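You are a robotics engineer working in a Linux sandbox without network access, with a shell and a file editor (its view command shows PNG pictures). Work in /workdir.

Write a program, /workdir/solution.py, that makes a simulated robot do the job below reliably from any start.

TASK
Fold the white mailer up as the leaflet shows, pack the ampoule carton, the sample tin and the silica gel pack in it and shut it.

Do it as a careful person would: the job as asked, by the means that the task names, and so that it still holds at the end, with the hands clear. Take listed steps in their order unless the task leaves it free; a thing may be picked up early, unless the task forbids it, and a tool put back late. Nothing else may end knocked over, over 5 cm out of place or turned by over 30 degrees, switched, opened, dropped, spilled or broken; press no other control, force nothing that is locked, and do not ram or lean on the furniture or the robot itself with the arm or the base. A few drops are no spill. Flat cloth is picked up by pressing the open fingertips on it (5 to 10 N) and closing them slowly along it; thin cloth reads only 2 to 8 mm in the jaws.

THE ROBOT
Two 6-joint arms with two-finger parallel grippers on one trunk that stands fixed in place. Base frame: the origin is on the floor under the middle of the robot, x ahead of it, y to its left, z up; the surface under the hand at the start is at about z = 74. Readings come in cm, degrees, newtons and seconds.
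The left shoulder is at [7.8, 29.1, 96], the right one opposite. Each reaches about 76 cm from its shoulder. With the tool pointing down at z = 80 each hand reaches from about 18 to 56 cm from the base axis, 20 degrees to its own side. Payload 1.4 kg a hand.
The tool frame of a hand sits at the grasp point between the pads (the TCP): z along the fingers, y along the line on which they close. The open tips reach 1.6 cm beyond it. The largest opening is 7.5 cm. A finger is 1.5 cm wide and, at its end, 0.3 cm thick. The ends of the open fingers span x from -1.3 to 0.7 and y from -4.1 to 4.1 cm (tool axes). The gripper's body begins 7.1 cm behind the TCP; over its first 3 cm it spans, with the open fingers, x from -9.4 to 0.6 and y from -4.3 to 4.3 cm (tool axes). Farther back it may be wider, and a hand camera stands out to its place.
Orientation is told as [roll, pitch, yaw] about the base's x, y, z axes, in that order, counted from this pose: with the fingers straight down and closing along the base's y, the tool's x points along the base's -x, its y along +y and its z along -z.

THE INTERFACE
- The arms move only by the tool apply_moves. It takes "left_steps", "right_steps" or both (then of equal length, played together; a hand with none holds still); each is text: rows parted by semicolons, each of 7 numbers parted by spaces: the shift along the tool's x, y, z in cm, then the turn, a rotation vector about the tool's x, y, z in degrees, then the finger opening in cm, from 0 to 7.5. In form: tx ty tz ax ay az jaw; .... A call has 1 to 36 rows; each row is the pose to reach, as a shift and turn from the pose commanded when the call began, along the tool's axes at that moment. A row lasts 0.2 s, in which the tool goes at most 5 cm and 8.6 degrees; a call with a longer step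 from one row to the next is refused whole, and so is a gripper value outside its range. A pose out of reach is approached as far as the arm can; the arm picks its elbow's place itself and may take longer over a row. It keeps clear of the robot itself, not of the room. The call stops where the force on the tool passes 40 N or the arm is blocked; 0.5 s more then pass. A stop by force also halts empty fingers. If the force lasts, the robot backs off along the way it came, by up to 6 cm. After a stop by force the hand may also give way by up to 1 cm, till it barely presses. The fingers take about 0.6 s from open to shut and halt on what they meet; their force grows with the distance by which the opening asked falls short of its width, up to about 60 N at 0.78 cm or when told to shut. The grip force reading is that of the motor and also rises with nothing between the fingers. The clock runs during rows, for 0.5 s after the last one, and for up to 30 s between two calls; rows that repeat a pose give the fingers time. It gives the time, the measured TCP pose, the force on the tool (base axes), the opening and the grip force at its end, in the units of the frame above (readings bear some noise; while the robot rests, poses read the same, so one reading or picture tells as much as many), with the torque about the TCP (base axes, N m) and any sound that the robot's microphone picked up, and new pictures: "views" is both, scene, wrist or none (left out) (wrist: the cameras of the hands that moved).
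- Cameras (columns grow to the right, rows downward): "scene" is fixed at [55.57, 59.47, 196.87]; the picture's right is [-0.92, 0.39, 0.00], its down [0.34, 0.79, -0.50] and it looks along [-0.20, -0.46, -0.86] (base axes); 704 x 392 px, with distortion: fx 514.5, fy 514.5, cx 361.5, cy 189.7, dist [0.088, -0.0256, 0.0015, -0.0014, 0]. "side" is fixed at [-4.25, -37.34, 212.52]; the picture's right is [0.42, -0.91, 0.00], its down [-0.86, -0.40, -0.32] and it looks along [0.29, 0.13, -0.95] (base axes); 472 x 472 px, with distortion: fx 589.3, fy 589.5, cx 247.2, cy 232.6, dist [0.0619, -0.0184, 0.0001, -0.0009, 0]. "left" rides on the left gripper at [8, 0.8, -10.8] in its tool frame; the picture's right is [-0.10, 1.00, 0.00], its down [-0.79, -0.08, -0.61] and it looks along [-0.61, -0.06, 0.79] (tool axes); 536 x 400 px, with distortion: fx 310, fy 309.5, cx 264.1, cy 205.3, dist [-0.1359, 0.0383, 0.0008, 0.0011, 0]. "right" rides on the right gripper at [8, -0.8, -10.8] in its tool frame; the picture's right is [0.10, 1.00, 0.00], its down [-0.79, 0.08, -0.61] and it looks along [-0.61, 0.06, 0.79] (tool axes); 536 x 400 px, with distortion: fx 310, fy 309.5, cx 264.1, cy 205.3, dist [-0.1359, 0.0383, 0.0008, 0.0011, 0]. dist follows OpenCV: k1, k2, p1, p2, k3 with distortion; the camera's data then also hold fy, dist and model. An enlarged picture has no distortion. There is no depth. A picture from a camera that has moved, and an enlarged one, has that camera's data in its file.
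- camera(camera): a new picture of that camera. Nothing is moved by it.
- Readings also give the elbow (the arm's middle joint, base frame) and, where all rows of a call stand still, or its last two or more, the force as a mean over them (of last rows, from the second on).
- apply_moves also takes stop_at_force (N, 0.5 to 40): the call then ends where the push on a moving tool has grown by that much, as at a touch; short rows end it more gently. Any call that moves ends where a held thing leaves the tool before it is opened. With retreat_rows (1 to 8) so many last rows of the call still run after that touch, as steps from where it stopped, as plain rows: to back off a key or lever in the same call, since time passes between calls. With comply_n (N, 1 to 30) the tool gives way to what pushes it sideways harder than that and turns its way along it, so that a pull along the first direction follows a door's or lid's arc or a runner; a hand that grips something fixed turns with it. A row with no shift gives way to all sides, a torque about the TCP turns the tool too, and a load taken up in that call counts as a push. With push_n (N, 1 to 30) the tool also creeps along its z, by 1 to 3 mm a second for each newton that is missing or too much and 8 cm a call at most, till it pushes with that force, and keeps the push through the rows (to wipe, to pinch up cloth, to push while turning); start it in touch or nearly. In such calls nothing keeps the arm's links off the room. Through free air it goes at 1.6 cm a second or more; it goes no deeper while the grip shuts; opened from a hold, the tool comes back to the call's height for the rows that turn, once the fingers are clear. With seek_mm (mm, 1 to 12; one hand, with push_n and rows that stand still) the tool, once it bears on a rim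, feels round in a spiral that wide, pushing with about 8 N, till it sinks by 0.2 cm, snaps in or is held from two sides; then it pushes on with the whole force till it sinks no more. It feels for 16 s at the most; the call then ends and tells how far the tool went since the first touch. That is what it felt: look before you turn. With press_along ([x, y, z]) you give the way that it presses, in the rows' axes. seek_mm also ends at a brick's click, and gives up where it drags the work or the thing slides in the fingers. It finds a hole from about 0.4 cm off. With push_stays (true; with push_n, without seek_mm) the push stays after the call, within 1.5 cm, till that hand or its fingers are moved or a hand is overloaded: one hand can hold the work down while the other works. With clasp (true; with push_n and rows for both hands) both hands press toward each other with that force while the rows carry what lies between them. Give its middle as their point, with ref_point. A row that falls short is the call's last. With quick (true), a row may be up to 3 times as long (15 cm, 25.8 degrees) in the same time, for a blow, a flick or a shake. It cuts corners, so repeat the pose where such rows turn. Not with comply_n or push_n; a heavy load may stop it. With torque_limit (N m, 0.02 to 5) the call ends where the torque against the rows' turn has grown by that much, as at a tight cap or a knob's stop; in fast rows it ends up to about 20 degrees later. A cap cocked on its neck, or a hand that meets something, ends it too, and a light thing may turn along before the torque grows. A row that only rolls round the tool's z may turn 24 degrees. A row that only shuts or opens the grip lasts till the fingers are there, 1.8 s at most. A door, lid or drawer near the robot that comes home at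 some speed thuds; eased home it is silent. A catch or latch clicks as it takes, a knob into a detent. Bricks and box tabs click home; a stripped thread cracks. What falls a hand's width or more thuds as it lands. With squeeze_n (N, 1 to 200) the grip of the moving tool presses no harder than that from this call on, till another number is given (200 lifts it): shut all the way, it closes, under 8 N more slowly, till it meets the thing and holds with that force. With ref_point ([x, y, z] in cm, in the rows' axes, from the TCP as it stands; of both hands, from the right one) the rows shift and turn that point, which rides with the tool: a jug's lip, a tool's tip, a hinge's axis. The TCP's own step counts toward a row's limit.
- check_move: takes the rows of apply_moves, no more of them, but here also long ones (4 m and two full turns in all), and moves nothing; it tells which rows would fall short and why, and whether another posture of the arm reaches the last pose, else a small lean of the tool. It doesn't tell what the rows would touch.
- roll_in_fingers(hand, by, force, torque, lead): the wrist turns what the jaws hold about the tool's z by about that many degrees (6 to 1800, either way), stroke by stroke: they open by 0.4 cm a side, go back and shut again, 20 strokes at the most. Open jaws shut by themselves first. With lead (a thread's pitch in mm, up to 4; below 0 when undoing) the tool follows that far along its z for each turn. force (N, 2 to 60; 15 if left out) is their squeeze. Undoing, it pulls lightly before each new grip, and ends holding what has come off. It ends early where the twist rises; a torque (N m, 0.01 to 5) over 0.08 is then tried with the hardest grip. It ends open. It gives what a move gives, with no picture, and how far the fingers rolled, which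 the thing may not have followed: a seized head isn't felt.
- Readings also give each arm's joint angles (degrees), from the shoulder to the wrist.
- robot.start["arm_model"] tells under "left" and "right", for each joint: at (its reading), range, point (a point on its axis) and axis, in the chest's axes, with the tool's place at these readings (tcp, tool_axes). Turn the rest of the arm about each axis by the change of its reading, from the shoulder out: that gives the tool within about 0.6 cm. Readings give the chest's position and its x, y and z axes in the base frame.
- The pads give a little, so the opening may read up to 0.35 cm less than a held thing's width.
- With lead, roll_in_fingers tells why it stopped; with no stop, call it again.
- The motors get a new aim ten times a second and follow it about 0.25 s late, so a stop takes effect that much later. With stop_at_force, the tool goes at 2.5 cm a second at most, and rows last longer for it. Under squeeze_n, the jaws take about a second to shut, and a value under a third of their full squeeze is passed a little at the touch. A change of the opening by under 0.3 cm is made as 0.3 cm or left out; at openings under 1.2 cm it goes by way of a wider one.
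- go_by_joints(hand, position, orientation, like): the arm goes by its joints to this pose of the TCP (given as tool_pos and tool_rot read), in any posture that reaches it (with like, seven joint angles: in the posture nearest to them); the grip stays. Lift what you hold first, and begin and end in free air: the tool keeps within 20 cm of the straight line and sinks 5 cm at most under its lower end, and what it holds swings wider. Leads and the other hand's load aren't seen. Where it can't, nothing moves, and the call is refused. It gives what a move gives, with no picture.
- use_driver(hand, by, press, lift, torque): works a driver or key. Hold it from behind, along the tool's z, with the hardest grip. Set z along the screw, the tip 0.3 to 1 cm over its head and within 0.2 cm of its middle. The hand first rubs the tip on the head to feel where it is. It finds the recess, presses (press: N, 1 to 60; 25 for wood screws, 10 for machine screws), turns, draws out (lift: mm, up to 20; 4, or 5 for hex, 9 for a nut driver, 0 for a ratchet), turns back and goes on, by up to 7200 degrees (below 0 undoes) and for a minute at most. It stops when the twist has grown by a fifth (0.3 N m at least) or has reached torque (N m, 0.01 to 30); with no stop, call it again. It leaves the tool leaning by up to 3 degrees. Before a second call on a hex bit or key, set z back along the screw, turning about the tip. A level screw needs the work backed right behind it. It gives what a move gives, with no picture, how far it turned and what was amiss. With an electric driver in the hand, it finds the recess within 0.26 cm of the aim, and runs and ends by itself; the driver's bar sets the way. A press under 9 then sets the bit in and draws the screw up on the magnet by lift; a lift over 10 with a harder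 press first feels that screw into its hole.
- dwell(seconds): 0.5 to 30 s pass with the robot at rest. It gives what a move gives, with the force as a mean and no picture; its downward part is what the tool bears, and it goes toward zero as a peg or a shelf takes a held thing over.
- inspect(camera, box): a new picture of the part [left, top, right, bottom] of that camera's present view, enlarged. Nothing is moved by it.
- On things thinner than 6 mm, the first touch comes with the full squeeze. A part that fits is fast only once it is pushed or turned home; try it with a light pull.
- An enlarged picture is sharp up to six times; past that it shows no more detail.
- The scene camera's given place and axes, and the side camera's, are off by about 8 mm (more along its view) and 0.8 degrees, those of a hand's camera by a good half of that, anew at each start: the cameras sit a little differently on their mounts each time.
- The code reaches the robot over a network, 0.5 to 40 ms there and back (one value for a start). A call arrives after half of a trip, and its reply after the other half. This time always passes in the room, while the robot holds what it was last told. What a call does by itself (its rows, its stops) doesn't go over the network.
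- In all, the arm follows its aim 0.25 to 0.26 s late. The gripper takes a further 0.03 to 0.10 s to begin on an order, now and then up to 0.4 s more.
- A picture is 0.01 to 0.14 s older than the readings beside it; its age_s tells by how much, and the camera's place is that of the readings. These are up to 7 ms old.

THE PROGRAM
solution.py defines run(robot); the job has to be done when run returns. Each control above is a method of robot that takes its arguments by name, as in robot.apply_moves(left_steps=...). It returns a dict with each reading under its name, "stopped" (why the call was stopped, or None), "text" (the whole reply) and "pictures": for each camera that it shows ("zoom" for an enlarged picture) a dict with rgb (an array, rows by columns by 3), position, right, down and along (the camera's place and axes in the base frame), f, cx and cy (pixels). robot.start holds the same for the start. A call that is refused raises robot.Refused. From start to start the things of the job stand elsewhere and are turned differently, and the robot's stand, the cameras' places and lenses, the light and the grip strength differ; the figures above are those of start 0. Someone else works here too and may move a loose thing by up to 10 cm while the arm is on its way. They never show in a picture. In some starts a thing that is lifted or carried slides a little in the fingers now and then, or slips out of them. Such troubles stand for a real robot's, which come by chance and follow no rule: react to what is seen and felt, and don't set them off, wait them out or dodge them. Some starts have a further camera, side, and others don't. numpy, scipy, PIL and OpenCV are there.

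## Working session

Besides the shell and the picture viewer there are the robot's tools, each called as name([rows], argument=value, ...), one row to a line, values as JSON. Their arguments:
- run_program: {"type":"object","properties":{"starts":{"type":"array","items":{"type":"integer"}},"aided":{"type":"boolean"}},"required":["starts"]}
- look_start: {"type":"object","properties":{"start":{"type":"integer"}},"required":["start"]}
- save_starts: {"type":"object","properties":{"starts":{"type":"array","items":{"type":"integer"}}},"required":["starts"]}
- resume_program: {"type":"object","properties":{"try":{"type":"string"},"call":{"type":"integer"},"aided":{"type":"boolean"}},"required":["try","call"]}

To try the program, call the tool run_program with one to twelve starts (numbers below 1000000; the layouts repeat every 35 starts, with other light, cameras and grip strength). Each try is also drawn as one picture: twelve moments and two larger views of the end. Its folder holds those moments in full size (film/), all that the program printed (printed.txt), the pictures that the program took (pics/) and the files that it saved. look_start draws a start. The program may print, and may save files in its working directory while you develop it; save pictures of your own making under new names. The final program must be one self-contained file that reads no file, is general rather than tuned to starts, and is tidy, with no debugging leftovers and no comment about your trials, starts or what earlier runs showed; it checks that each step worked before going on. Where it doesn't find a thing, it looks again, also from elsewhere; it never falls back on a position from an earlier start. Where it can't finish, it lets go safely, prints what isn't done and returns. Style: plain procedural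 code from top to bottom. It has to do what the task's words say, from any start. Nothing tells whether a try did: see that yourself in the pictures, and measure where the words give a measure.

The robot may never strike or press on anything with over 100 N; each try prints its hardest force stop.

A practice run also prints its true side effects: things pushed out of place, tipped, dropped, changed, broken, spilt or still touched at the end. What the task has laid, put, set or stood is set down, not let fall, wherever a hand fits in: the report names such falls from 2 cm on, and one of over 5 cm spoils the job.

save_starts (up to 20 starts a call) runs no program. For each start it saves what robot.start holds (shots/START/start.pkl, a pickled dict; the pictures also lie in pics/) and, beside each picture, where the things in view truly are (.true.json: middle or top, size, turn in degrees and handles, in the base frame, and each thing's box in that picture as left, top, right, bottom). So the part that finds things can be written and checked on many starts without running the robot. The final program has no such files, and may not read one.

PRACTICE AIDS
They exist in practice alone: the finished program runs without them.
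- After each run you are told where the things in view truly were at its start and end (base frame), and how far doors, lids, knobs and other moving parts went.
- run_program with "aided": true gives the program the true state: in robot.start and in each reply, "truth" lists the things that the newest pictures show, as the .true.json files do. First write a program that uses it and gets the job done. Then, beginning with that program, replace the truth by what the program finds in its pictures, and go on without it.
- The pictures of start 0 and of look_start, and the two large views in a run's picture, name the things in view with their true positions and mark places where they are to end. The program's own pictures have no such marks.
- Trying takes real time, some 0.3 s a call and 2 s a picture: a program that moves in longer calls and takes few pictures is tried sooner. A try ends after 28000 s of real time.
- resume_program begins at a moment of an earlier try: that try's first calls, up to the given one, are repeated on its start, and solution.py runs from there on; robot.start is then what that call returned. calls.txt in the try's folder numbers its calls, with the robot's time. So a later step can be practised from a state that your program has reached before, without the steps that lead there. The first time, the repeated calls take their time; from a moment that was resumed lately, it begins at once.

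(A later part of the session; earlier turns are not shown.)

```bash
cd /workdir; cat src/fold.py src/steps.py src/main.py
```

```text
# ---------------------------------------------------------------- folding the tray
def drag(goal, pose):
    """Take the mailer by its front wall with the right hand and bring it to goal."""
    pinch("right", pose)
    change, path = goal - S["box"], []
    change[2] = wrap(change[2])
    for _ in range(5):
        path.append(pose(0, 0.3))
        S["box"] = S["box"] + change / 5
    move({"right": path + [pose(0, 0.3), pose(0, 0)]}, step=1)


def bring(x, heading, slack):
    """Bring the mailer back before the robot if it has drifted or been moved by more than slack."""
    goal = np.array([x, S["work"][1], heading])
    if np.abs(wrap(S["box"] - goal) / (1, 1.5, 3.5)).max() > slack:
        if S["angles"]["front"] < 60:
            make_room(goal)
        else:
            drag(goal, lambda jaw, up: front_grip(1, S["angles"]["front"], jaw, up))
            unpinch("right")
        take_stock()


def lift_wing():
    """Bend the left lid wing up by its edge, so that a finger can get under the blank there."""
    bring(S["work"][0], -85.5, 1.5)
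    hold("right", 1, 17.5, att(118, 35), 22)
    holding = meant_pose("right")
    rot, jaw, inward, radius = att(90, 20, -14), 3, V(1, 0, 0), 5.67
    corners = tip_corners(rot, jaw)
    lowest = corners[corners[:, 2] < corners[:, 2].min() + 0.3]
    edge = W(-13.88, 19.2, 0) - Z * corners[:, 2].min() - inward * (lowest @ inward).max()

    def at(angle, overlap, up=0, newtons=0):
        a = np.radians(angle)
        return edge + (radius * (1 - np.cos(a)) + overlap) * inward + (radius * np.sin(a) + up) * Z, rot, jaw, -newtons * Z

    def countering(newtons):
        return (*holding[:3], holding[3] - newtons * inward)

    swing("left", *at(0, -0.35, 6)[:3])
    move({"left": [at(0, -0.35, 0.8)]})
    move({"left": [at(0, -0.35, -0.25), at(0, -0.35, -0.25, 4)]}, step=0.3)
    edge = edge + (tip_pose("left")[0] - edge)[2] * Z
    move({"left": [at(0, -0.35, -0.05, 2), at(0, 1, -0.05, 2), at(0, 3.4, 0.07)], "right": [countering(n) for n in (0, 2, 6)]},
         step=0.4)
    move({"left": [at(0, 3.4, 0.97)]}, step=0.12)
    move({"left": [at(angle, 3.4, 0.1) for angle in np.linspace(15, 34, 4)]}, step=0.35)
    move({"left": [at(34, -2.2), at(0, -1, 1)], "right": [countering(0)]}, step=1.2)
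    move({"left": [at(0, -1, 0.1)]}, step=0.3)
    move({"left": [at(0, 2, 0.15), at(15, 2.2, -0.2), at(30, 2, -0.6), at(45, 1.4, -1)], "right": [countering(3)]}, step=0.5)
    move({"left": [at(angle, 0.9, -1.3) for angle in (55, 62, 70)], "right": [countering(0)]}, step=0.7)
    shift("left", V(-5, 0, 0), V(-7, 0, 2), step=1)
    let_up("right", 5)


def under_lid(crease, angle):
    """The left hand's pose under the lid when all beyond a crease has been lifted by this angle."""
    rot = keyed([0, 90, 130], [(95, 12, -56), (80, 0, -50), (80, 5, -35)])(angle)
    p = against("lid", {crease: angle}, -6.6, 18.5, rot) + V(np.interp(angle, [0, 20, 50], [-2.6, -1.3, 0]), 0, 0)
    return np.r_[p[:2], max(p[2], TABLE + 0.9)], rot, 0


def slip_under_wing():
    rot = under_lid("back", 0)[1]
    swing("left", W(-19, 18.5, 6), rot, 0)
    move({"left": [(W(-17, 18.5, 3), rot, 0), (W(-14.5, 18.5, 0.7), rot, 0), (W(-11, 18.5, 0.7), rot, 0)]}, step=1)


def crease_front():
    """Pin the front wall and lift the rest of the blank, so that the wall stays up far enough for a finger."""
    bring(S["work"][0], -87, 1.8)
    hold("right", 0, -9, att(168, 22), jaw=4.2)
    slip_under_wing()
    move({"left": [under_lid("base", angle) for angle in (2, 6, 12, 20)]}, step=0.7)
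    move({"left": [under_lid("base", angle) for angle in np.linspace(28, 60, 5)]}, step=1.5)
    move({"left": [under_lid("base", angle) for angle in (50, 40, 30, 20, 10, 2)]}, step=2)
    shift("left", V(-7, 0, 0), V(-11, 0, 6), step=2)
    let_up("right", 5)


def fold_back():
    """Fold the back wall far over, so that it springs back upright. The holding hand bends the lid back meanwhile."""
    bring(38.5, -89, 1.5)
    hold("right", 3, -3, att(125, 22, -27), 22)
    slip_under_wing()
    move({"left": [under_lid("back", angle) for angle in (2, 6, 12, 20, 30, 45)]}, step=0.8)
    move({"left": [under_lid("back", angle) for angle in np.linspace(55, 110, 7)]}, step=1.5)

    def at(angle, newtons, ahead=0, y=11.3):
        rot = att(42, 12, -36) if y > 12.4 else keyed([120, 150], [(10, 35, -31), (5, 29, -30)])(angle)
        return contact("back", {"back": angle}, -4.7, y, rot), rot, 0, newtons * normal("back", {"back": angle + ahead})

    move({"left": [at(111, 3, 0, 14.5), at(113, 5)]}, step=0.7)
    move({"left": [at(125, 6), at(135, 9)]}, step=0.4)
    for knot in ((145, 18, 5), (151, 22, 5), (156, 26), (160, 29), (162, 30)):
        if np.linalg.norm(force("left")) < 31:
            move({"left": [at(*knot)] * 2}, step=0.3)
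    move({"left": [at(*knot) for knot in ((152, 8, 5), (140, 5, 5), (130, 3), (115, 2), (100, 0), (90, 0))]}, step=0.6)
    shift("left", V(-3, 1.5, 0), V(-9, 4, 0), V(-14, 3, -1))
    move({"left": [(W(-22, 0, 12), att(45, 20, -10), 0)]})
    let_up("right", 7)


def fold_front():
    """Get a finger under the front wall and fold it far over, so that it springs back upright."""
    bring(39, -92, 2.5)
    hold("right", 5, 2, att(180, 25, -4), 25, above=8)
    holding = meant_pose("right")

    def countering(newtons):
        return [(*holding[:3], holding[3] - V(0, newtons, 0))]

    def at(angle, newtons=0, ahead=0, deeper=0):
        rot = keyed([17, 85, 150, 170], [(176, 14, -17), (174, 26, -15), (171, 34, -8), (171, 32, -4)], -1)(angle)
        p = against("front", {"front": angle}, -4.5, -np.interp(angle, [100, 140], [11, 11.5]), rot) + V(0, deeper, 0)
        return p, rot, 0, newtons * normal("front", {"front": angle + ahead})

    rot = at(0)[1]
    swing("left", W(-10, -12, 11), att(4, 14, 8), 0)
    move({"left": [(W(-4.5, -13.4, 8), rot, 0), (W(-4.5, -13.4, 3), rot, 0)]})
    if S["angles"]["front"] < 45:
        move({"left": [(W(-4.5, -13.2, 0.5), rot, 0)]}, step=1)
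        move({"left": [(W(-4.5, -11.5, 0.5), rot, 0), (W(-4.5, -10, 0.6), rot, 0), at(30, deeper=1.8), at(45, deeper=1.5)],
              "right": countering(4)}, step=0.4)
    move({"left": [at(60, 5), at(75, 5)], "right": countering(4)}, step=0.6)
    survey({"front": (20, max(70, S["angles"]["front"]), 95)})
    move({"left": [at(angle, 5) for angle in (90, 105, 120, 135)]}, step=0.6)
    survey({"front": (90, 130, 140)})
    for knot in ((145, 13, 10), (153, 17, 10), (158, 20, 5), (162, 23)):
        if np.linalg.norm(force("left")) < 29:
            move({"left": [at(*knot)] * 2}, step=0.3)
    move({"left": [at(*knot) for knot in ((152, 8, 5), (140, 5, 5), (120, 3), (100, 1), (85,), (75,))]}, step=0.6)
    move({"right": countering(0)})
    shift("left", V(0, -2.5, 0), V(-3, -3, 7))
    let_up("right", 9)


# The hand's attitudes while an ear is at -45, 25, 95, 128 and 160 degrees, told as for the right hand.
EAR_ATTITUDES = {
    "back ear R": [(0, -45, -2), (30, -4, 29), (38, 0, 33), (48, 6, 35), (48, 14, 42)],
    "back ear L": [(95, 4, 52), (83, 18, 47), (74, 23, 33), (60, 23, 32), (52, 20, 35)],
    "front ear R": [(39, 11, 0), (45, 11, 5), (130, 27, 16), (149, 39, 26), (179, 35, 17)],
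    "front ear L": [(22, 2, 12), (52, 18, 25), (96, 36, 36), (150, 39, 23), (180, 35, 17)]}


def fold_ear(side, wall):
    hand, name = hand_on(side), named(wall + " ear", side)
    first = min(S["angles"][name] - 4, 40)

    def at(angle, gap=0):
        angles = {**S["angles"], name: angle}
        rot = keyed([-45, 25, 95, 128, 160], EAR_ATTITUDES[name], side)(angle)
        y = np.interp(angle, [-45, 25, 95, 140], [7.8 if name == "back ear L" else 9.6, 8.4 if wall == "back" else 9, 9.3, 8.3])
        p = (against if angle < 100 else contact)(name, angles, 13.4 * side, y if wall == "back" else -y, rot)
        return p - gap * normal(name, angles), rot, 0

    p, rot, _ = at(first, 1.1)
    way = -5 * rot[:, 2] if wall == "back" else V(2 * side, 0, 4.5)
    swing(hand, W(22 * side, 0, 11), att(75, 5, 25, side), 0)
    swing(hand, p + 1.7 * way + Z, rot, 0)
    move({hand: [(p + way, rot, 0), (p, rot, 0), at(first, 0.2)]}, step=1.2)
    move({hand: [at(angle) for angle in np.linspace(first, 145, 13)[1:]]}, step=0.8)
    move({hand: [at(160)] * 2}, step=0.4)
    move({hand: [at(angle) for angle in np.linspace(160, 72, 6)[1:]]}, step=1.2)
    shift(hand, V(2 * side, 0, 1), V(7 * side, 0, 7))


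def pin_base(side):
    """Hold the base down from inside with the hand of this side."""
    bring(38.5, -90, 1)
    if side > 0:
        hold("right", 5.5, 2, att(180, 25, -4), 18, above=9)
    else:
        hold("left", -4.5, -0.5, att(0, 25), 16, above=9)


def fold_ears(side):
    """Fold the back ear and the front ear of one side far over, so that they stay in."""
    pin_base(-side)
    for wall in ("back", "front"):
        if S["angles"][named(wall + " ear", side)] < 62:
            fold_ear(side, wall)
    let_up(hand_on(-side), 9)


def straighten_walls():
    """Folding the ears leans the front and back walls outward; push them upright again."""
    pin_base(-1)

    def front(angle, newtons=0):
        rot = att(176, 20, -15)
        return against("front", {"front": angle}, 5, -10.5, rot), rot, 0, newtons * normal("front", {"front": angle})

    def back(angle, newtons=0):
        rot = att(0, -45, 5)
        return contact("back", {"back": angle}, 8, 9.3, rot), rot, 0, newtons * normal("back", {"back": angle})

    p, rot = front(58)[:2]
    swing("right", p + 7 * Z, rot, 0)
    move({"right": [front(58), front(68)]})
    move({"right": [front(85, 2), front(97, 5), front(97, 5), front(85, 1), front(72)]}, step=0.4)
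    move({"right": [(p + 7 * Z, rot, 0)]})
    p, rot = back(55)[:2]
    swing("right", W(22, 0, 10), att(60, 0, 20), 0)
    swing("right", p + V(12, 0, 5), rot, 0)
    move({"right": [(p + V(6, 0, 0), rot, 0), back(55), back(68)]}, step=1.2)
    move({"right": [back(85, 3), back(97, 7), back(97, 7), back(85, 1), back(70)]}, step=0.4)
    move({"right": [(p + V(6, 0, 0), rot, 0), (p + V(12, 0, 5), rot, 0)]})
    swing("right", W(22, 0, 12), att(70, 5, 20), 0)
    let_up("left", 9)


def front_grip(side, angle, jaw=0, up=0):
    """The pose in which a hand has the front wall between its fingers while the wall stands at this angle."""
    return W(*on_panel("front", {"front": angle}, 2.5 * side, -9.4 - up)), turn(V(1, 0, 0), 90 - angle) @ att(180, 33, 0, side), jaw


def tilt_front(side, start, end):
    """Turn the front wall, which the hand of this side grips, from one angle to another."""
    hand = hand_on(side)
    p, rot, jaw, push = meant_pose(hand)
    p = p + front_grip(side, end)[0] - front_grip(side, start)[0]
    move({hand: [(p, turn(V(1, 0, 0), start - end) @ rot, jaw, push)]}, step=0.3)
    S["angles"]["front"] = end


def pinch(hand, pose):
    """Come down astride a wall and shut the jaws on it. pose(jaw, up) gives the hand's pose."""
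    swing(hand, *pose(3.5, 7.5))
    confirm_place()
    move({hand: [pose(3.5, 6), pose(3.5, 0)]}, step=1.2)
    move({hand: [pose(0, 0)] * 3})
    if not 0.1 < S["reply"][hand + "_width"] < 0.7:
        raise Trouble("the %s hand did not get hold of the card" % hand)


def raise_side(side, first):
    """Lift the tray a little by its front wall, slide a finger under the side flap and stand the outer wall up."""
    hand, holder, wall = hand_on(side), hand_on(-side), named("wall", side)
    bring(38.5, -90, 1.3)
    front = S["angles"]["front"]
    pinch(holder, lambda jaw, up: front_grip(-side, front, jaw, up))
    survey()
    attitude = keyed([0, 45, 90], [(90, 8, 52), (90, 14, 50), (90, 22, 42)], side)
    p, rot, jaw, _ = meant_pose(holder)

    def low(x, y, z):
        return W(x * side, y, z), attitude(0), 0

    def at(angle):
        p = contact(named("inner", side), {wall: angle, named("top", side): 8}, 17.3 * side, -2, attitude(angle))
        return p, attitude(angle), 0, 4 * normal(wall, {wall: angle})

    swing(hand, *low(26, -3, 7))
    move({hand: [low(25.5, -3, 2), low(24.5, -3, 1)], holder: [(p, rot, jaw), (p + 2.5 * Z, rot, jaw)]}, step=1)
    move({hand: [low(22, -3, 1), low(21.8, -3, 2)]}, step=0.7)
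    move({hand: [low(21.6, -3, 2.6)], holder: [(p, rot, jaw, -5 * Z)]}, step=0.4)
    if first:
        tilt_front(-side, front, 78)
    press(holder, 16)
    S["angles"].update({named("top", side): 6, named("inner", side): 5})
    survey({wall: (-5, 7, 20)})
    if on_panel(named("inner", side), S["angles"], 22.9 * side, 0)[2] < 1.2:
        raise Trouble("the finger did not get under the side flap")
    move({hand: [low(20.8, -2.5, 4.3), low(19.5, -2.5, 5.6), low(17.5, -2.5, 5.6)]}, step=0.7)
    move({hand: [at(angle) for angle in (33, 45, 60, 75, 90)]}, step=0.5)
    S["angles"].update({named("front ear", side): 90, named("back ear", side): 90, named("top", side): 5})
    survey({wall: (30, 88, 92)})
    if S["angles"][wall] < 72:
        raise Trouble("the side wall did not come up")
    tilt_front(-side, 78 if first else front, 88)


def stand_back_wall(side):
    """Take the free back ear of this side between the fingers and pull the back wall upright by it."""
    hand, name = hand_on(side), named("back ear", side)
    wall, ear = S["angles"]["back"], S["angles"][name]

    def at(angle, ear_angle, jaw, up=0, newtons=0):
        rot = turn(V(1, 0, 0), angle - 90) @ att(90, 25, 0, side)
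        p = W(*on_panel(name, {"back": angle, name: ear_angle}, 12.6 * side, 9.6))
        return p - up * rot[:, 2], rot, jaw, -newtons * Z

    swing(hand, *at(wall, ear, 3.5, 8)[:3])
    move({hand: [at(wall, ear, 3.5)]}, step=1.2)
    move({hand: [at(wall, ear + 6, 0)] * 3})
    move({hand: [at(86, ear + 6, 0, 0, 1)] * 2 + [at(91, ear + 6, 0, 0, 3)] * 2}, step=0.3)
    unpinch(hand)


def seat_side(side, heights):
    """Squeeze the double wall and drag it down, once from each height, until its tabs click into their slots."""
    hand, rot, clicks = hand_on(side), att(90, 30, 0, side), S["clicks"]
    for x, z in heights:
        move({hand: [(W(x * side, -0.7, z), rot, 2.5)]}, step=0.5)
        set_jaw(hand, 0.8)
        move({hand: [(W(8.95 * side, -0.7, max(1.1, z - 1.1)), rot, 0.8, -10 * Z)] * 2}, step=0.3)
        set_jaw(hand, 2.5)
        if S["clicks"] > clicks:
            break
    set_jaw(hand, 3)
    move({hand: [(W(8.95 * side, -0.7, 9), rot, 3)]}, step=1.5)


def fold_side(side):
    """Stand a side wall up, roll its inner wall over the ears and seat it."""
    hand, holder = hand_on(side), hand_on(-side)
    wall, top, inner = (named(panel, side) for panel in ("wall", "top", "inner"))
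    first, clicks = S["angles"][named("wall", -side)] < 70, S["clicks"]
    raise_side(side, first)
    attitude = keyed([0, 45, 90, 130, 180], [(90, 22, 42), (90, 22, 40), (90, 25, 28), (90, 28, 14), (90, 30, 2)], side)

    def at(rolled):
        angles, rot = {wall: 90, top: min(rolled, 80), inner: max(rolled - 80, 0)}, attitude(rolled)
        x = np.interp(rolled, [45, 90, 120, 155], [18.8, 19.3, 19.85, 22]) * side
        span = np.interp(rolled, [40, 75, 180], [11.5, 9.6, 9.45]) - side * on_panel(inner, angles, x, 0, -CARD / 2)[0]
        jaw = max(0, span / abs(rot[:, 1] @ V(1, 0, 0)))
        push = np.interp(rolled, [0, 20, 75, 120], [4, 5, 4, 0]) * normal(inner, angles)
        return contact(inner, angles, x, -0.7, rot, jaw, finger=side), rot, jaw, push

    move({hand: [at(rolled) for rolled in np.r_[np.linspace(12, 75, 7), np.linspace(84, 120, 5)]]}, step=0.6)
    if first:
        unpinch(holder)
        stand_back_wall(-side)
    move({hand: [at(rolled) for rolled in np.linspace(128, 160, 5)]}, step=0.6)
    if not first:
        unpinch(holder)
    seat_side(side, [(8.6, 1.4)] + [(8.95, 2.6)] * 3)
    S["angles"].update({"back": 89, "front": 88, top: 81})
    if S["clicks"] > clicks:
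        S["locked"].update({wall: 89.6, top: 82, inner: 97.3, named("front ear", side): 89.5, named("back ear", side): 89.5})
# ---------------------------------------------------------------- the job
def until(done, step, ranges, what, tries=4):
    """Do a step, again if need be, until the pictures show it done.

    ranges holds (least, meant, most) for the angle of each crease that the step may bend."""
    for _ in range(tries):
        if done(S["angles"]):
            return
        before = dict(S["angles"])
        try:
            step()
            take_stock(ranges)
        except Trouble as trouble:
            print("%s: %s" % (what, trouble))
            back_off()
            take_stock({name: (low, before[name], high) for name, (low, _, high) in ranges.items()})
    if not done(S["angles"]):
        raise Trouble(what + " did not succeed")


def fold_walls():
    until(lambda a: a["wing L"] > 18, lift_wing, {"wing L": (0, 28, 60)}, "lifting the lid wing")
    until(lambda a: a["front"] > 11, crease_front, {"front": (0, 16, 40)}, "creasing the front wall")
    until(lambda a: a["back"] > 76, fold_back,
          {"back": (0, 87, 100), "lid": (-50, -33, 10), "back ear L": (-60, -33, 0), "back ear R": (-60, -42, 0)},
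          "folding the back wall")
    until(lambda a: a["front"] > 84, fold_front,
          {"front": (0, 86, 100), "front ear L": (-60, -33, 0), "front ear R": (-60, -33, 0)}, "folding the front wall")


def fold_all_ears():
    for side in (-1, 1):
        ears = [named("front ear", side), named("back ear", side)]
        until(lambda a: min(a[ear] for ear in ears) > 62, lambda: fold_ears(side),
              {"front": (62, 79, 92), "back": (62, 77, 92), **dict.fromkeys(ears, (-60, 79, 100))},
              "folding the %s ears in" % hand_on(side))
    until(lambda a: min(a["front"], a["back"]) > 77, straighten_walls, {"front": (62, 85, 92), "back": (62, 83, 92)},
          "standing the walls upright")


def fold_sides():
    for side in (1, -1):
        wall, top, inner = (named(panel, side) for panel in ("wall", "top", "inner"))
        until(lambda a: wall in S["locked"] or (a[wall] > 80 and a[top] + a[inner] > 150), lambda: fold_side(side),
              {wall: (0, 90, 92), inner: (0, 98, 100)}, "folding the %s side" % hand_on(side))


def shut():
    for _ in range(3):
        try:
            if S["angles"]["lid"] < 25:
                shut_lid()
        except Trouble as trouble:
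            print("shutting the lid: %s" % trouble)
            back_off()
        take_stock({"lid": (-40, S["angles"]["lid"], 95)})
        if is_shut():
            return
        survey({name: (0, S["angles"][name], 140) for name in ("tuck", "wing L", "wing R")})
    raise Trouble("the lid does not stay shut")
STEPS = [(get_bearings, "finding the mailer and the things"), (lay_out, "laying the blank out"),
         (calibrate_closely, "taking its measure"), (fold_walls, "folding the front and back walls up"),
         (fold_all_ears, "folding the ears in"), (fold_sides, "folding the side walls"),
         (pack, "packing"), (shut, "shutting the lid")]


def run(robot):
    set_up(robot)
    for number, (step, _) in enumerate(STEPS):
        try:
            step()
        except (Trouble, robot.Refused) as trouble:
            print("Stopped: %s. Not done: %s." % (trouble, "; ".join(what for _, what in STEPS[number:])))
            back_off()
            return
    print("The mailer is folded, packed and shut.")
```

```bash
cd /workdir; cat src/arrange.py src/pack.py
```

```text
# ---------------------------------------------------------------- getting to know the place
# Poses from which the left hand looks over the table: fingertips, [roll, pitch, yaw] and opening.
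VIEWS = [((27, 28, 100), (0, 10, 0), 7.5), ((36, 30, 100), (0, -18, 5), 0), ((34, 17, 97), (5, -12, -35), 7.5),
         ((38, 20, 92), (22, -5, -75), 7.5), ((30, 22, 96), (-10, 0, 20), 0), ((38, 12, 99), (0, -15, -20), 0)]


def go_to_view(side, number, jaw=None):
    tip, rpy, opening = VIEWS[number]
    swing(hand_on(side), np.multiply(tip, (1, -side, 1)), from_rpy(np.multiply(rpy, (-side, 1, -side))),
          opening if jaw is None else jaw)


def look_around(views):
    """Pictures from the scene camera with the hands out of its way, and from each hand at these views."""
    for side in (-1, 1):
        go_to_view(side, 0)
    S["scene"] = look("scene")
    shots = [S["scene"]]
    for side in (-1, 1):
        for number in views:
            go_to_view(side, number)
            shots.append(look(hand_on(side)))
        go_to_view(side, 0)
    return shots


def add_sightings(shots, places):
    """Calibrate anew with the shots that show the flat blank near these places. Gives how many of them each camera took."""
    S["lays"].append(S["box"].copy())
    sighted = [shot for shot, place in zip(shots, places) if sight_blank(shot, place)]
    for shot in sighted:
        if shot.get("jaw", 0) > 7:
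            shot["tips"] = fingertips_in(shot)
    S["sightings"] += sighted
    calibrate()
    return [sum(shot["name"] == name and shot["misfit"] < 3 for shot in sighted) for name in CAMERAS]


def get_bearings():
    """Learn the table's colour, find the blank, calibrate on it, map the table and find the things to pack."""
    shots = []
    for views in ((0, 1, 2, 3), (4, 5, 2, 3)):
        new = look_around(views)
        shots += new
        for name in CAMERAS:
            S["tints"][name] = np.median([table_tone(shot)[0] for shot in shots if shot["name"] == name])
        S["box"] = find_blank([prepare(shot) for shot in new])
        if min(add_sightings(new, map(seeming_place, new)) - np.array([2, 2, 1])) >= 0:
            map_table([prepare(shot) for shot in shots])
            if all([find_thing(name, new) for name in THINGS]):
                return
    raise Trouble("the mailer and the three things to pack were not all found")


def calibrate_closely():
    """Look at the flat blank from nearby, with the wrists turned in many ways."""
    shots = []
    for side in (-1, 1):
        go_to_view(-side, 0)
        for roll, pitch, yaw, z in ((0, 0, -30, 88), (20, -10, -70, 82), (-20, -30, -40, 80), (-10, 15, -80, 84),
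                                    (10, 10, 10, 81), (15, -25, 20, 84)):
            rot = from_rpy([-side * roll, pitch, -side * yaw])
            gaze, eye = rot @ (-0.35, 0, 0.93), rot @ (8, 0, -12.4)
            tip = W(0, 0, 0) - eye - gaze * (TABLE - z - eye[2]) / gaze[2]
            tip[0] = max(tip[0], 26)
            if is_free(hand_on(side), tip, rot, 7.5):
                swing(hand_on(side), tip, rot, 7.5)
                shots.append(look(hand_on(side)))
    go_to_view(1, 0)
    shots.append(look("scene"))
    if min(add_sightings(shots, [S["box"]] * len(shots))[:2]) < 2:
        raise Trouble("the blank could not be made out from nearby")
    take_stock()


def is_free(hand, tip, rot, jaw):
    """Whether a hand reaches this pose and keeps off the robot's shelf, what stands on the table and the mailer's walls."""
    way = tip - S["arm"][hand]["points"][0]
    bearing, heading = np.degrees(np.arctan2((way[1], -rot[1, 0]), (way[0], -rot[0, 0])))
    q, miss = solve(hand, tip, rot, np.array([-bearing, 40, 80, 40, 90, np.clip(wrap(heading - bearing), -100, 100)]))
    balls = arm_balls(hand, q, jaw)
    x, _, z, radius = balls.T
    rim = placed_rim(S["angles"])
    to_card = np.linalg.norm(rim[rim[:, 2] > TABLE + 4, None] - balls[:, :3], axis=2).min(0, initial=99)
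    return miss < 0.05 and not (((x - radius < 15.3) & (z - radius < 86)) | (to_card < radius + 0.3)
                                | ((value_at(S["room"], balls) < radius + 0.5) & (z - radius < TABLE + 27))).any()


# ---------------------------------------------------------------- picking up and setting down
def hand_for(name):
    return "right" if name == "gel pack" else "left"


def grip_pose(place, heading, lean, bank=0, floor=0):
    """The fingertips' pose on a thing that lies at place, floor cm above the table."""
    rot = turn(Z, heading) @ turn(X, bank) @ turn(Y, -lean) @ DOWN
    return np.r_[place[:2], TABLE + floor + 0.95 + 0.007 * abs(lean) + 0.04 * abs(bank)] + 0.6 * rot[:, 2], rot


def can_grip(name, place, *attitude):
    tip, rot = grip_pose(place, *attitude)
    fingers = tip + np.outer((-3.6, -2.6, 2.6, 3.6), rot[:, 1])
    return (all(outside_of(other, spot, fingers).min() > 0.8 for other, spot in S["things"].items() if other != name)
            and all(is_free(hand_for(name), tip - back * rot[:, 2], rot, 7.5) for back in (0, 7)))


def choose_grip(name, turns):
    """The handiest grip on a thing: by how much the hand is turned from its long side, its lean and its bank."""
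    place = S["things"][name]
    way = place[:2] - S["arm"][hand_for(name)]["points"][0, :2]
    askew = place[2] - np.degrees(np.arctan2(way[1], way[0]))
    grips = [(wrap(askew + turned), turned, lean, bank) for turned in (range(0, 360, 20) if name == "tin" else turns)
             for lean in range(-15, 41, 5) for bank in (0, 9, -9) if abs(wrap(askew + turned)) < 125]
    for _, turned, lean, bank in sorted(grips, key=lambda grip: abs(grip[0]) / 3 + abs(grip[2] - 16) + 4 * abs(grip[3])):
        if can_grip(name, place, place[2] + turned, lean, bank):
            return turned, lean, bank
    return None


def seek(name):
    """Find a thing that is not where it was."""
    for views in ((0, 1), (2, 4, 5)):
        if find_thing(name, look_around(views)):
            return
    raise Trouble("the %s is nowhere to be seen" % name)


def width_across(name, turned):
    return THINGS[name][turned % 180 == 0]


def pick_up(name, turns):
    """Look at a thing from close by, grip it and lift it a little. Gives the grip."""
    hand = hand_for(name)
    for _ in range(6):
        grip = choose_grip(name, turns)
        if grip is None:
            raise Trouble("the %s lies where it cannot be gripped" % name)
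        before, width = S["things"][name], width_across(name, grip[0])
        tip, rot = grip_pose(before, before[2] + grip[0], *grip[1:])
        swing(hand, tip - 7 * rot[:, 2], rot, 7.5)
        if not find_thing(name, [look(hand)]):
            seek(name)
            continue
        place = S["things"][name]
        place[2] = before[2] + wrap(2 * (place[2] - before[2])) / 2
        if np.abs((place - before) / (1.5, 1.5, 8)).max() > 1:
            continue
        tip, rot = grip_pose(place, place[2] + grip[0], *grip[1:])
        move({hand: [(tip - 2.5 * rot[:, 2], rot, 7.5)]}, step=1.5)
        move({hand: [(tip, rot, 7.5)]}, step=0.5, stop_at_force=15)
        move({hand: [(tip, rot, 0)] * 2}, squeeze_n=25)
        if abs(S["reply"][hand + "_width"] - width + 0.1) < 0.45:
            return grip
        let_go(hand, 7.5)
    raise Trouble("the %s could not be gripped" % name)


def let_go(hand, jaw):
    p, rot = meant_pose(hand)[:2]
    move({hand: [(p, rot, jaw)] * 3}, squeeze_n=200)
    shift(hand, -2.5 * rot[:, 2], -8 * rot[:, 2], step=1.2)


def carry(name, path, step=1.5, **options):
    """Take the held thing through poses (tip, axes)."""
    hand = hand_for(name)
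    move({hand: [(tip, rot, 0) for tip, rot in path]}, step=step, carrying=True, **options)
    if S["reply"][hand + "_width"] < 2.5:
        raise Trouble("the %s slipped out of the fingers" % name)


def set_down(name, tip, rot):
    hand = hand_for(name)
    carry(name, [(tip + 0.6 * Z, rot), (tip - 0.1 * Z, rot)], 0.35, stop_at_force=10)
    let_go(hand, S["reply"][hand + "_width"] + 0.9)


def move_aside(name, unwanted):
    """Put a thing at the spot where it is least in the way, unless it would gain little by that."""
    length, width = THINGS[name][:2]
    shape = outside_of(name, (0, 0, 90 * (name == "gel pack")), patch_of((0, 0), 4, CELL)) < 0.3
    taken = drawn(blank_mask(S["box"][2], 1.5), S["box"]) | (S["room"] < 3) | ~on_table(CELLS, 0.3)
    for other, place in S["things"].items():
        taken |= (outside_of(other, place, CELLS) < 2.5) & (other != name)
    home = (37, -35 if name == "gel pack" else 35)
    cost = (maximum_filter(unwanted + 99 * taken + 0.4 * ~on_table(CELLS, 2), footprint=shape)
            + 0.03 * np.linalg.norm(CELLS - home, axis=2))
    now = unwanted[outside_of(name, S["things"][name], CELLS) < 0.3].max()
    better = np.nonzero(cost[::2, ::2] < now - 1)
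    spots = CELLS[::2, ::2][better][np.argsort(cost[::2, ::2][better])]
    hand = hand_for(name)
    spots = spots[(np.abs(np.linalg.norm(spots - S["arm"][hand]["points"][0, :2], axis=1) - 37) < 13) & (spots[:, 0] > 28)]
    if not len(spots):
        return False
    turned, lean, bank = pick_up(name, (90, 270) if name == "gel pack" else (0, 180))
    spot = next((spot for spot in spots[:60] if can_grip(name, spot, 0, lean)), None)
    if spot is None:
        raise Trouble("there is no room for the %s" % name)
    start, (tip, rot) = meant_pose(hand), grip_pose(spot, 0, lean)
    carry(name, [(start[0] + 3.5 * Z, start[1]), (tip + 3.5 * Z, rot)])
    set_down(name, tip, rot)
    S["things"][name] = np.r_[spot, -turned]
    find_thing(name, [look(hand)])
    return True


# ---------------------------------------------------------------- sliding the blank to where it can be folded
def rim_of_blank(places):
    """Points round the flat blank, for places of any shape (..., 3)."""
    a, rim = np.radians(places[..., 2:]), OUTLINE[::4]
    return np.stack([places[..., :1] + np.cos(a) * rim[:, 0] - np.sin(a) * rim[:, 1],
                     places[..., 1:2] + np.sin(a) * rim[:, 0] + np.cos(a) * rim[:, 1]], -1)


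def work_place():
    """Where both hands reach all creases, the front wall lies on the table and there is room on both sides."""
    places = np.array([(max(38.3, S["edges"][0, 0] + 10.3), y, -85.5) for y in np.arange(-4, 7.1, 0.5)])
    room = np.minimum(*(value_at(S["room"], rim_of_blank(places + drift)).min(1) for drift in (0, (0.3, -0.5, -6))))
    cost = 0.1 * np.abs(places[:, 1]) + (3 - room).clip(0) + 0.5 * (40 + places[:, 1] - S["edges"][1, 1]).clip(0)
    return places[cost.argmin()]


def plan_slide(goal):
    """Places that lead the blank to goal, clear of what stands about, on the table and, if it can, clear of the things."""
    places = goal + np.moveaxis(np.mgrid[-10:21, -28:24, 0:360:6], 0, -1)
    rim = rim_of_blank(places)
    danger = 20 * (3.5 - np.minimum(S["room"], CELLS[..., 0] - 9).clip(0, 3.5)) ** 2
    for name, place in S["things"].items():
        danger += 2 * (outside_of(name, place, CELLS) < 2.5)
    middle = rim[..., 0].mean(-1)
    cost = 1 + value_at(danger, rim).max(-1) + 5 * (S["edges"][0, 0] + 9 - middle).clip(0) + 0.2 * (middle - 46).clip(0)
    steps = [step for step in np.mgrid[-1:2, -1:2, -1:2].reshape(3, -1).T if step.any()]
    cost[[0, -1]] = cost[:, [0, -1]] = np.inf
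    left = np.full(cost.shape, np.inf)
    left[10, 28, 0] = 0
    for _ in range(70):
        for step in steps:
            left = np.minimum(left, np.roll(left, -step, (0, 1, 2)) + cost * np.linalg.norm(step * (1, 1, 1.5)))
    cell = np.round((S["box"] - places[0, 0, 0]) / (1, 1, 6)).astype(int)
    cell = np.r_[np.clip(cell[:2], 1, np.array(cost.shape[:2]) - 2), cell[2] % 60]
    path = [places[tuple(cell)]]
    while left[tuple(cell)] > 0:
        cell = min(((cell + step) % cost.shape for step in steps), key=lambda near: left[tuple(near)])
        path.append(places[tuple(cell)])
    return path


def slide(change):
    """Press on the blank with both shut hands and slide it by change = (x, y, turn). The pads creep, so they go farther."""
    middle, twist = W(0, 0, CARD), 1.8 * change[2] + np.clip(2 * change[2], -2, 2)

    def pose(centre, side, part):
        way = np.r_[change[:2], 0] + (turn(Z, change[2]) - np.eye(3)) @ (centre - middle)
        way *= 1.4 + 0.5 / max(np.linalg.norm(way), 0.5)
        tip = centre + part * way - turn(Z, twist * (part - 0.5)) @ Y * side * 10.5
        return tip, from_rpy([0, -np.interp(tip[0], [28, 36, 45, 54], [-2, 12, 14, 30]), 20 * side]), 0

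    def fit_to_press(centre):
        tips = np.array([[pose(centre, side, part)[0] for side in (-1, 1)] for part in (0, 1)])
        slid = (box_frame(S["box"] + change)[0] - tips[1]) @ -box_frame(S["box"] + change)[1]
        on_card = all((panel_at(point + patch_of((0, 0), 1.6, 0.8)) >= 0).mean() > 0.75 for point in (*B(tips[0])[:, :2], *slid[:, :2]))
        return on_card and on_table(tips[..., :2], 1.5).all() and all(
            is_free(hand_on(side), *pose(centre, side, part)) for side in (-1, 1) for part in (0, 1))

    centres = at_height(patch_of(middle, 16, 1), CARD).reshape(-1, 3)
    centres = centres[np.argsort(np.linalg.norm((centres - middle) * 0.4, axis=1) + np.linalg.norm(centres[:, :2] - (38, 0), axis=1))]
    centre = next(filter(fit_to_press, centres), None)
    if centre is None:
        raise Trouble("the hands find no hold on the blank")

    def both(*stations, **options):
        move({hand_on(side): [(pose(centre, side, part)[0] + up * Z, *pose(centre, side, part)[1:]) for part, up in stations]
              for side in (-1, 1)}, **options)

    both((0, 6), (0, 1.2))
    both((0, -0.1), step=0.3)
    both(*[(part, -0.1) for part in np.r_[0, 0, np.linspace(0, 1, 5), 1, 1]], step=0.7, push_n=4,
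         press_along=(S["aim"]["left"][1].T @ -Z).tolist())
    both((1, 7))
    for hand in HANDS:
        take_up_aim(hand)
    S["box"] = S["box"] + change
    S["box"][2] = wrap(S["box"][2])


def make_room(goal):
    """Slide the blank to goal, and put the things aside that would be in the way."""
    sliding = False
    reserved = distance_to(np.any([drawn(blank_mask(goal[2] - drift), goal + (drift / 10, 0, 0)) for drift in (0, 8, 16)], 0))
    for _ in range(40):
        path = plan_slide(goal)
        changes = [np.r_[place[:2] - S["box"][:2], wrap(place[2] - S["box"][2])] for place in path]
        count = next((i for i, change in enumerate(changes) if i > 1 and np.abs(change / (4.5, 4.5, 20)).max() > 1), len(path))
        swept = [drawn(blank_mask(place[2]), place) for place in path]
        unwanted = (6 - reserved).clip(0) + sum((2.5 - distance_to(np.any(part, 0))).clip(0) for part in (swept, swept[:count]))
        if any(move_aside(name, unwanted) for name in THINGS):
            sliding = False
            for side in (-1, 1):
                go_to_view(side, 0)
        elif np.abs(changes[-1] / (0.6, 1, 3)).max() < 1:
            return
        else:
            if not sliding:
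                for side in (-1, 1):
                    swing(hand_on(side), (33, -14 * side, 88), from_rpy([0, -12, 20 * side]), 0)
            sliding = True
            slide(changes[count - 1])
            survey()
    raise Trouble("the blank did not come to its place")


def lay_out():
    S["work"] = work_place()
    make_room(S["work"])
# ---------------------------------------------------------------- packing
# For each thing, in the order of packing: how far right of the tray's middle it comes down and ends,
# the hand's heading there, and the least and the most that the hand may lean.
BERTHS = {"carton": (0.9, 0.9, 90, 12, 28), "tin": (-5.1, -3.7, 0, 0, 20), "gel pack": (5.9, 4.9, 180, 0, 15)}


def berth(name):
    return np.r_[W(BERTHS[name][1], 0.35, 0)[:2], S["box"][2] + 90]


def way_to_tray(side, end):
    """Poses that lead a hand low over the table and round the lid to the pose end beside the tray."""
    hand, (tip, rot) = hand_on(side), meant_pose(hand_on(side))[:2]
    start, ways = (tip + 3.5 * Z, rot), []
    for out in (3, 7, 11, 0):
        beside = end[0] + V(out * side, 0, 0)
        abreast = start[0] + V(B(beside)[0] - B(start[0])[0], 0, 0)
        for corners in ([], [(abreast, rot)]):
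            ways.append([start, *corners, (beside, att(90, 15)), (beside, end[1]), end])

    def blocked(way):
        return sum(not is_free(hand, a[0] + t * (b[0] - a[0]), from_vector(t * to_vector(b[1] @ a[1].T)) @ a[1], 5)
                   for a, b in zip(way[:-2], way[1:]) for t in (0.25, 0.5, 0.75, 1))

    return next((way for way in ways if not blocked(way)), None) or min(ways, key=blocked)


def pack_thing(name):
    """Carry a thing low over the table, lift it over the wall, lower it beside its neighbour and close up."""
    entry, x, heading, least, most = BERTHS[name]
    hand = hand_for(name)
    side = 1 if hand == "right" else -1
    bring(38.5, -90, 2)
    for other in (-side, side):
        go_to_view(other, 0)
    _, lean, _ = pick_up(name, (90, 270) if name == "gel pack" else (0, 180))

    def at(across, up):
        tilt = np.clip(lean, least, most)
        tip, rot = grip_pose(berth(name), S["box"][2] + heading, tilt, 0, CARD + 0.02 * abs(tilt - lean))
        return tip + V(across - x, 0, up), rot

    carry(name, way_to_tray(side, at(19 * side, 3.5)))
    confirm_place()
    carry(name, [at(16 * side, 8), at(entry, 8)])
    survey()
    carry(name, [at(entry, 8), at(entry, 3)])
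    carry(name, [at(entry, 1)], 0.5, stop_at_force=10)
    set_down(name, *at(x, 0))


def lies_in_tray(name):
    """Whether the camera across the tray sees print at a thing's berth, where the card is plain."""
    shot, place = look("left" if hand_for(name) == "right" else "right"), berth(name)
    cells = patch_of(place, 5, 0.1)
    shade = np.log(6 + from_above(shot, shot["rgb"].min(2).astype(np.float32), at_height(cells, CARD + THICK)))
    detail = np.abs(cv2.GaussianBlur(shade, (0, 0), 1.2) - cv2.GaussianBlur(shade, (0, 0), 3))
    return np.percentile(np.nan_to_num(detail[outside_of(name, place, cells) < -0.8]), 60) > 0.02


def pack():
    for name in BERTHS:
        for _ in range(4):
            try:
                pack_thing(name)
            except Trouble as trouble:
                print("packing the %s: %s" % (name, trouble))
                back_off()
            take_stock()
            if lies_in_tray(name):
                S["things"][name] = berth(name)
                break
            seek(name)
        else:
            raise Trouble("the %s did not get into the tray" % name)
```

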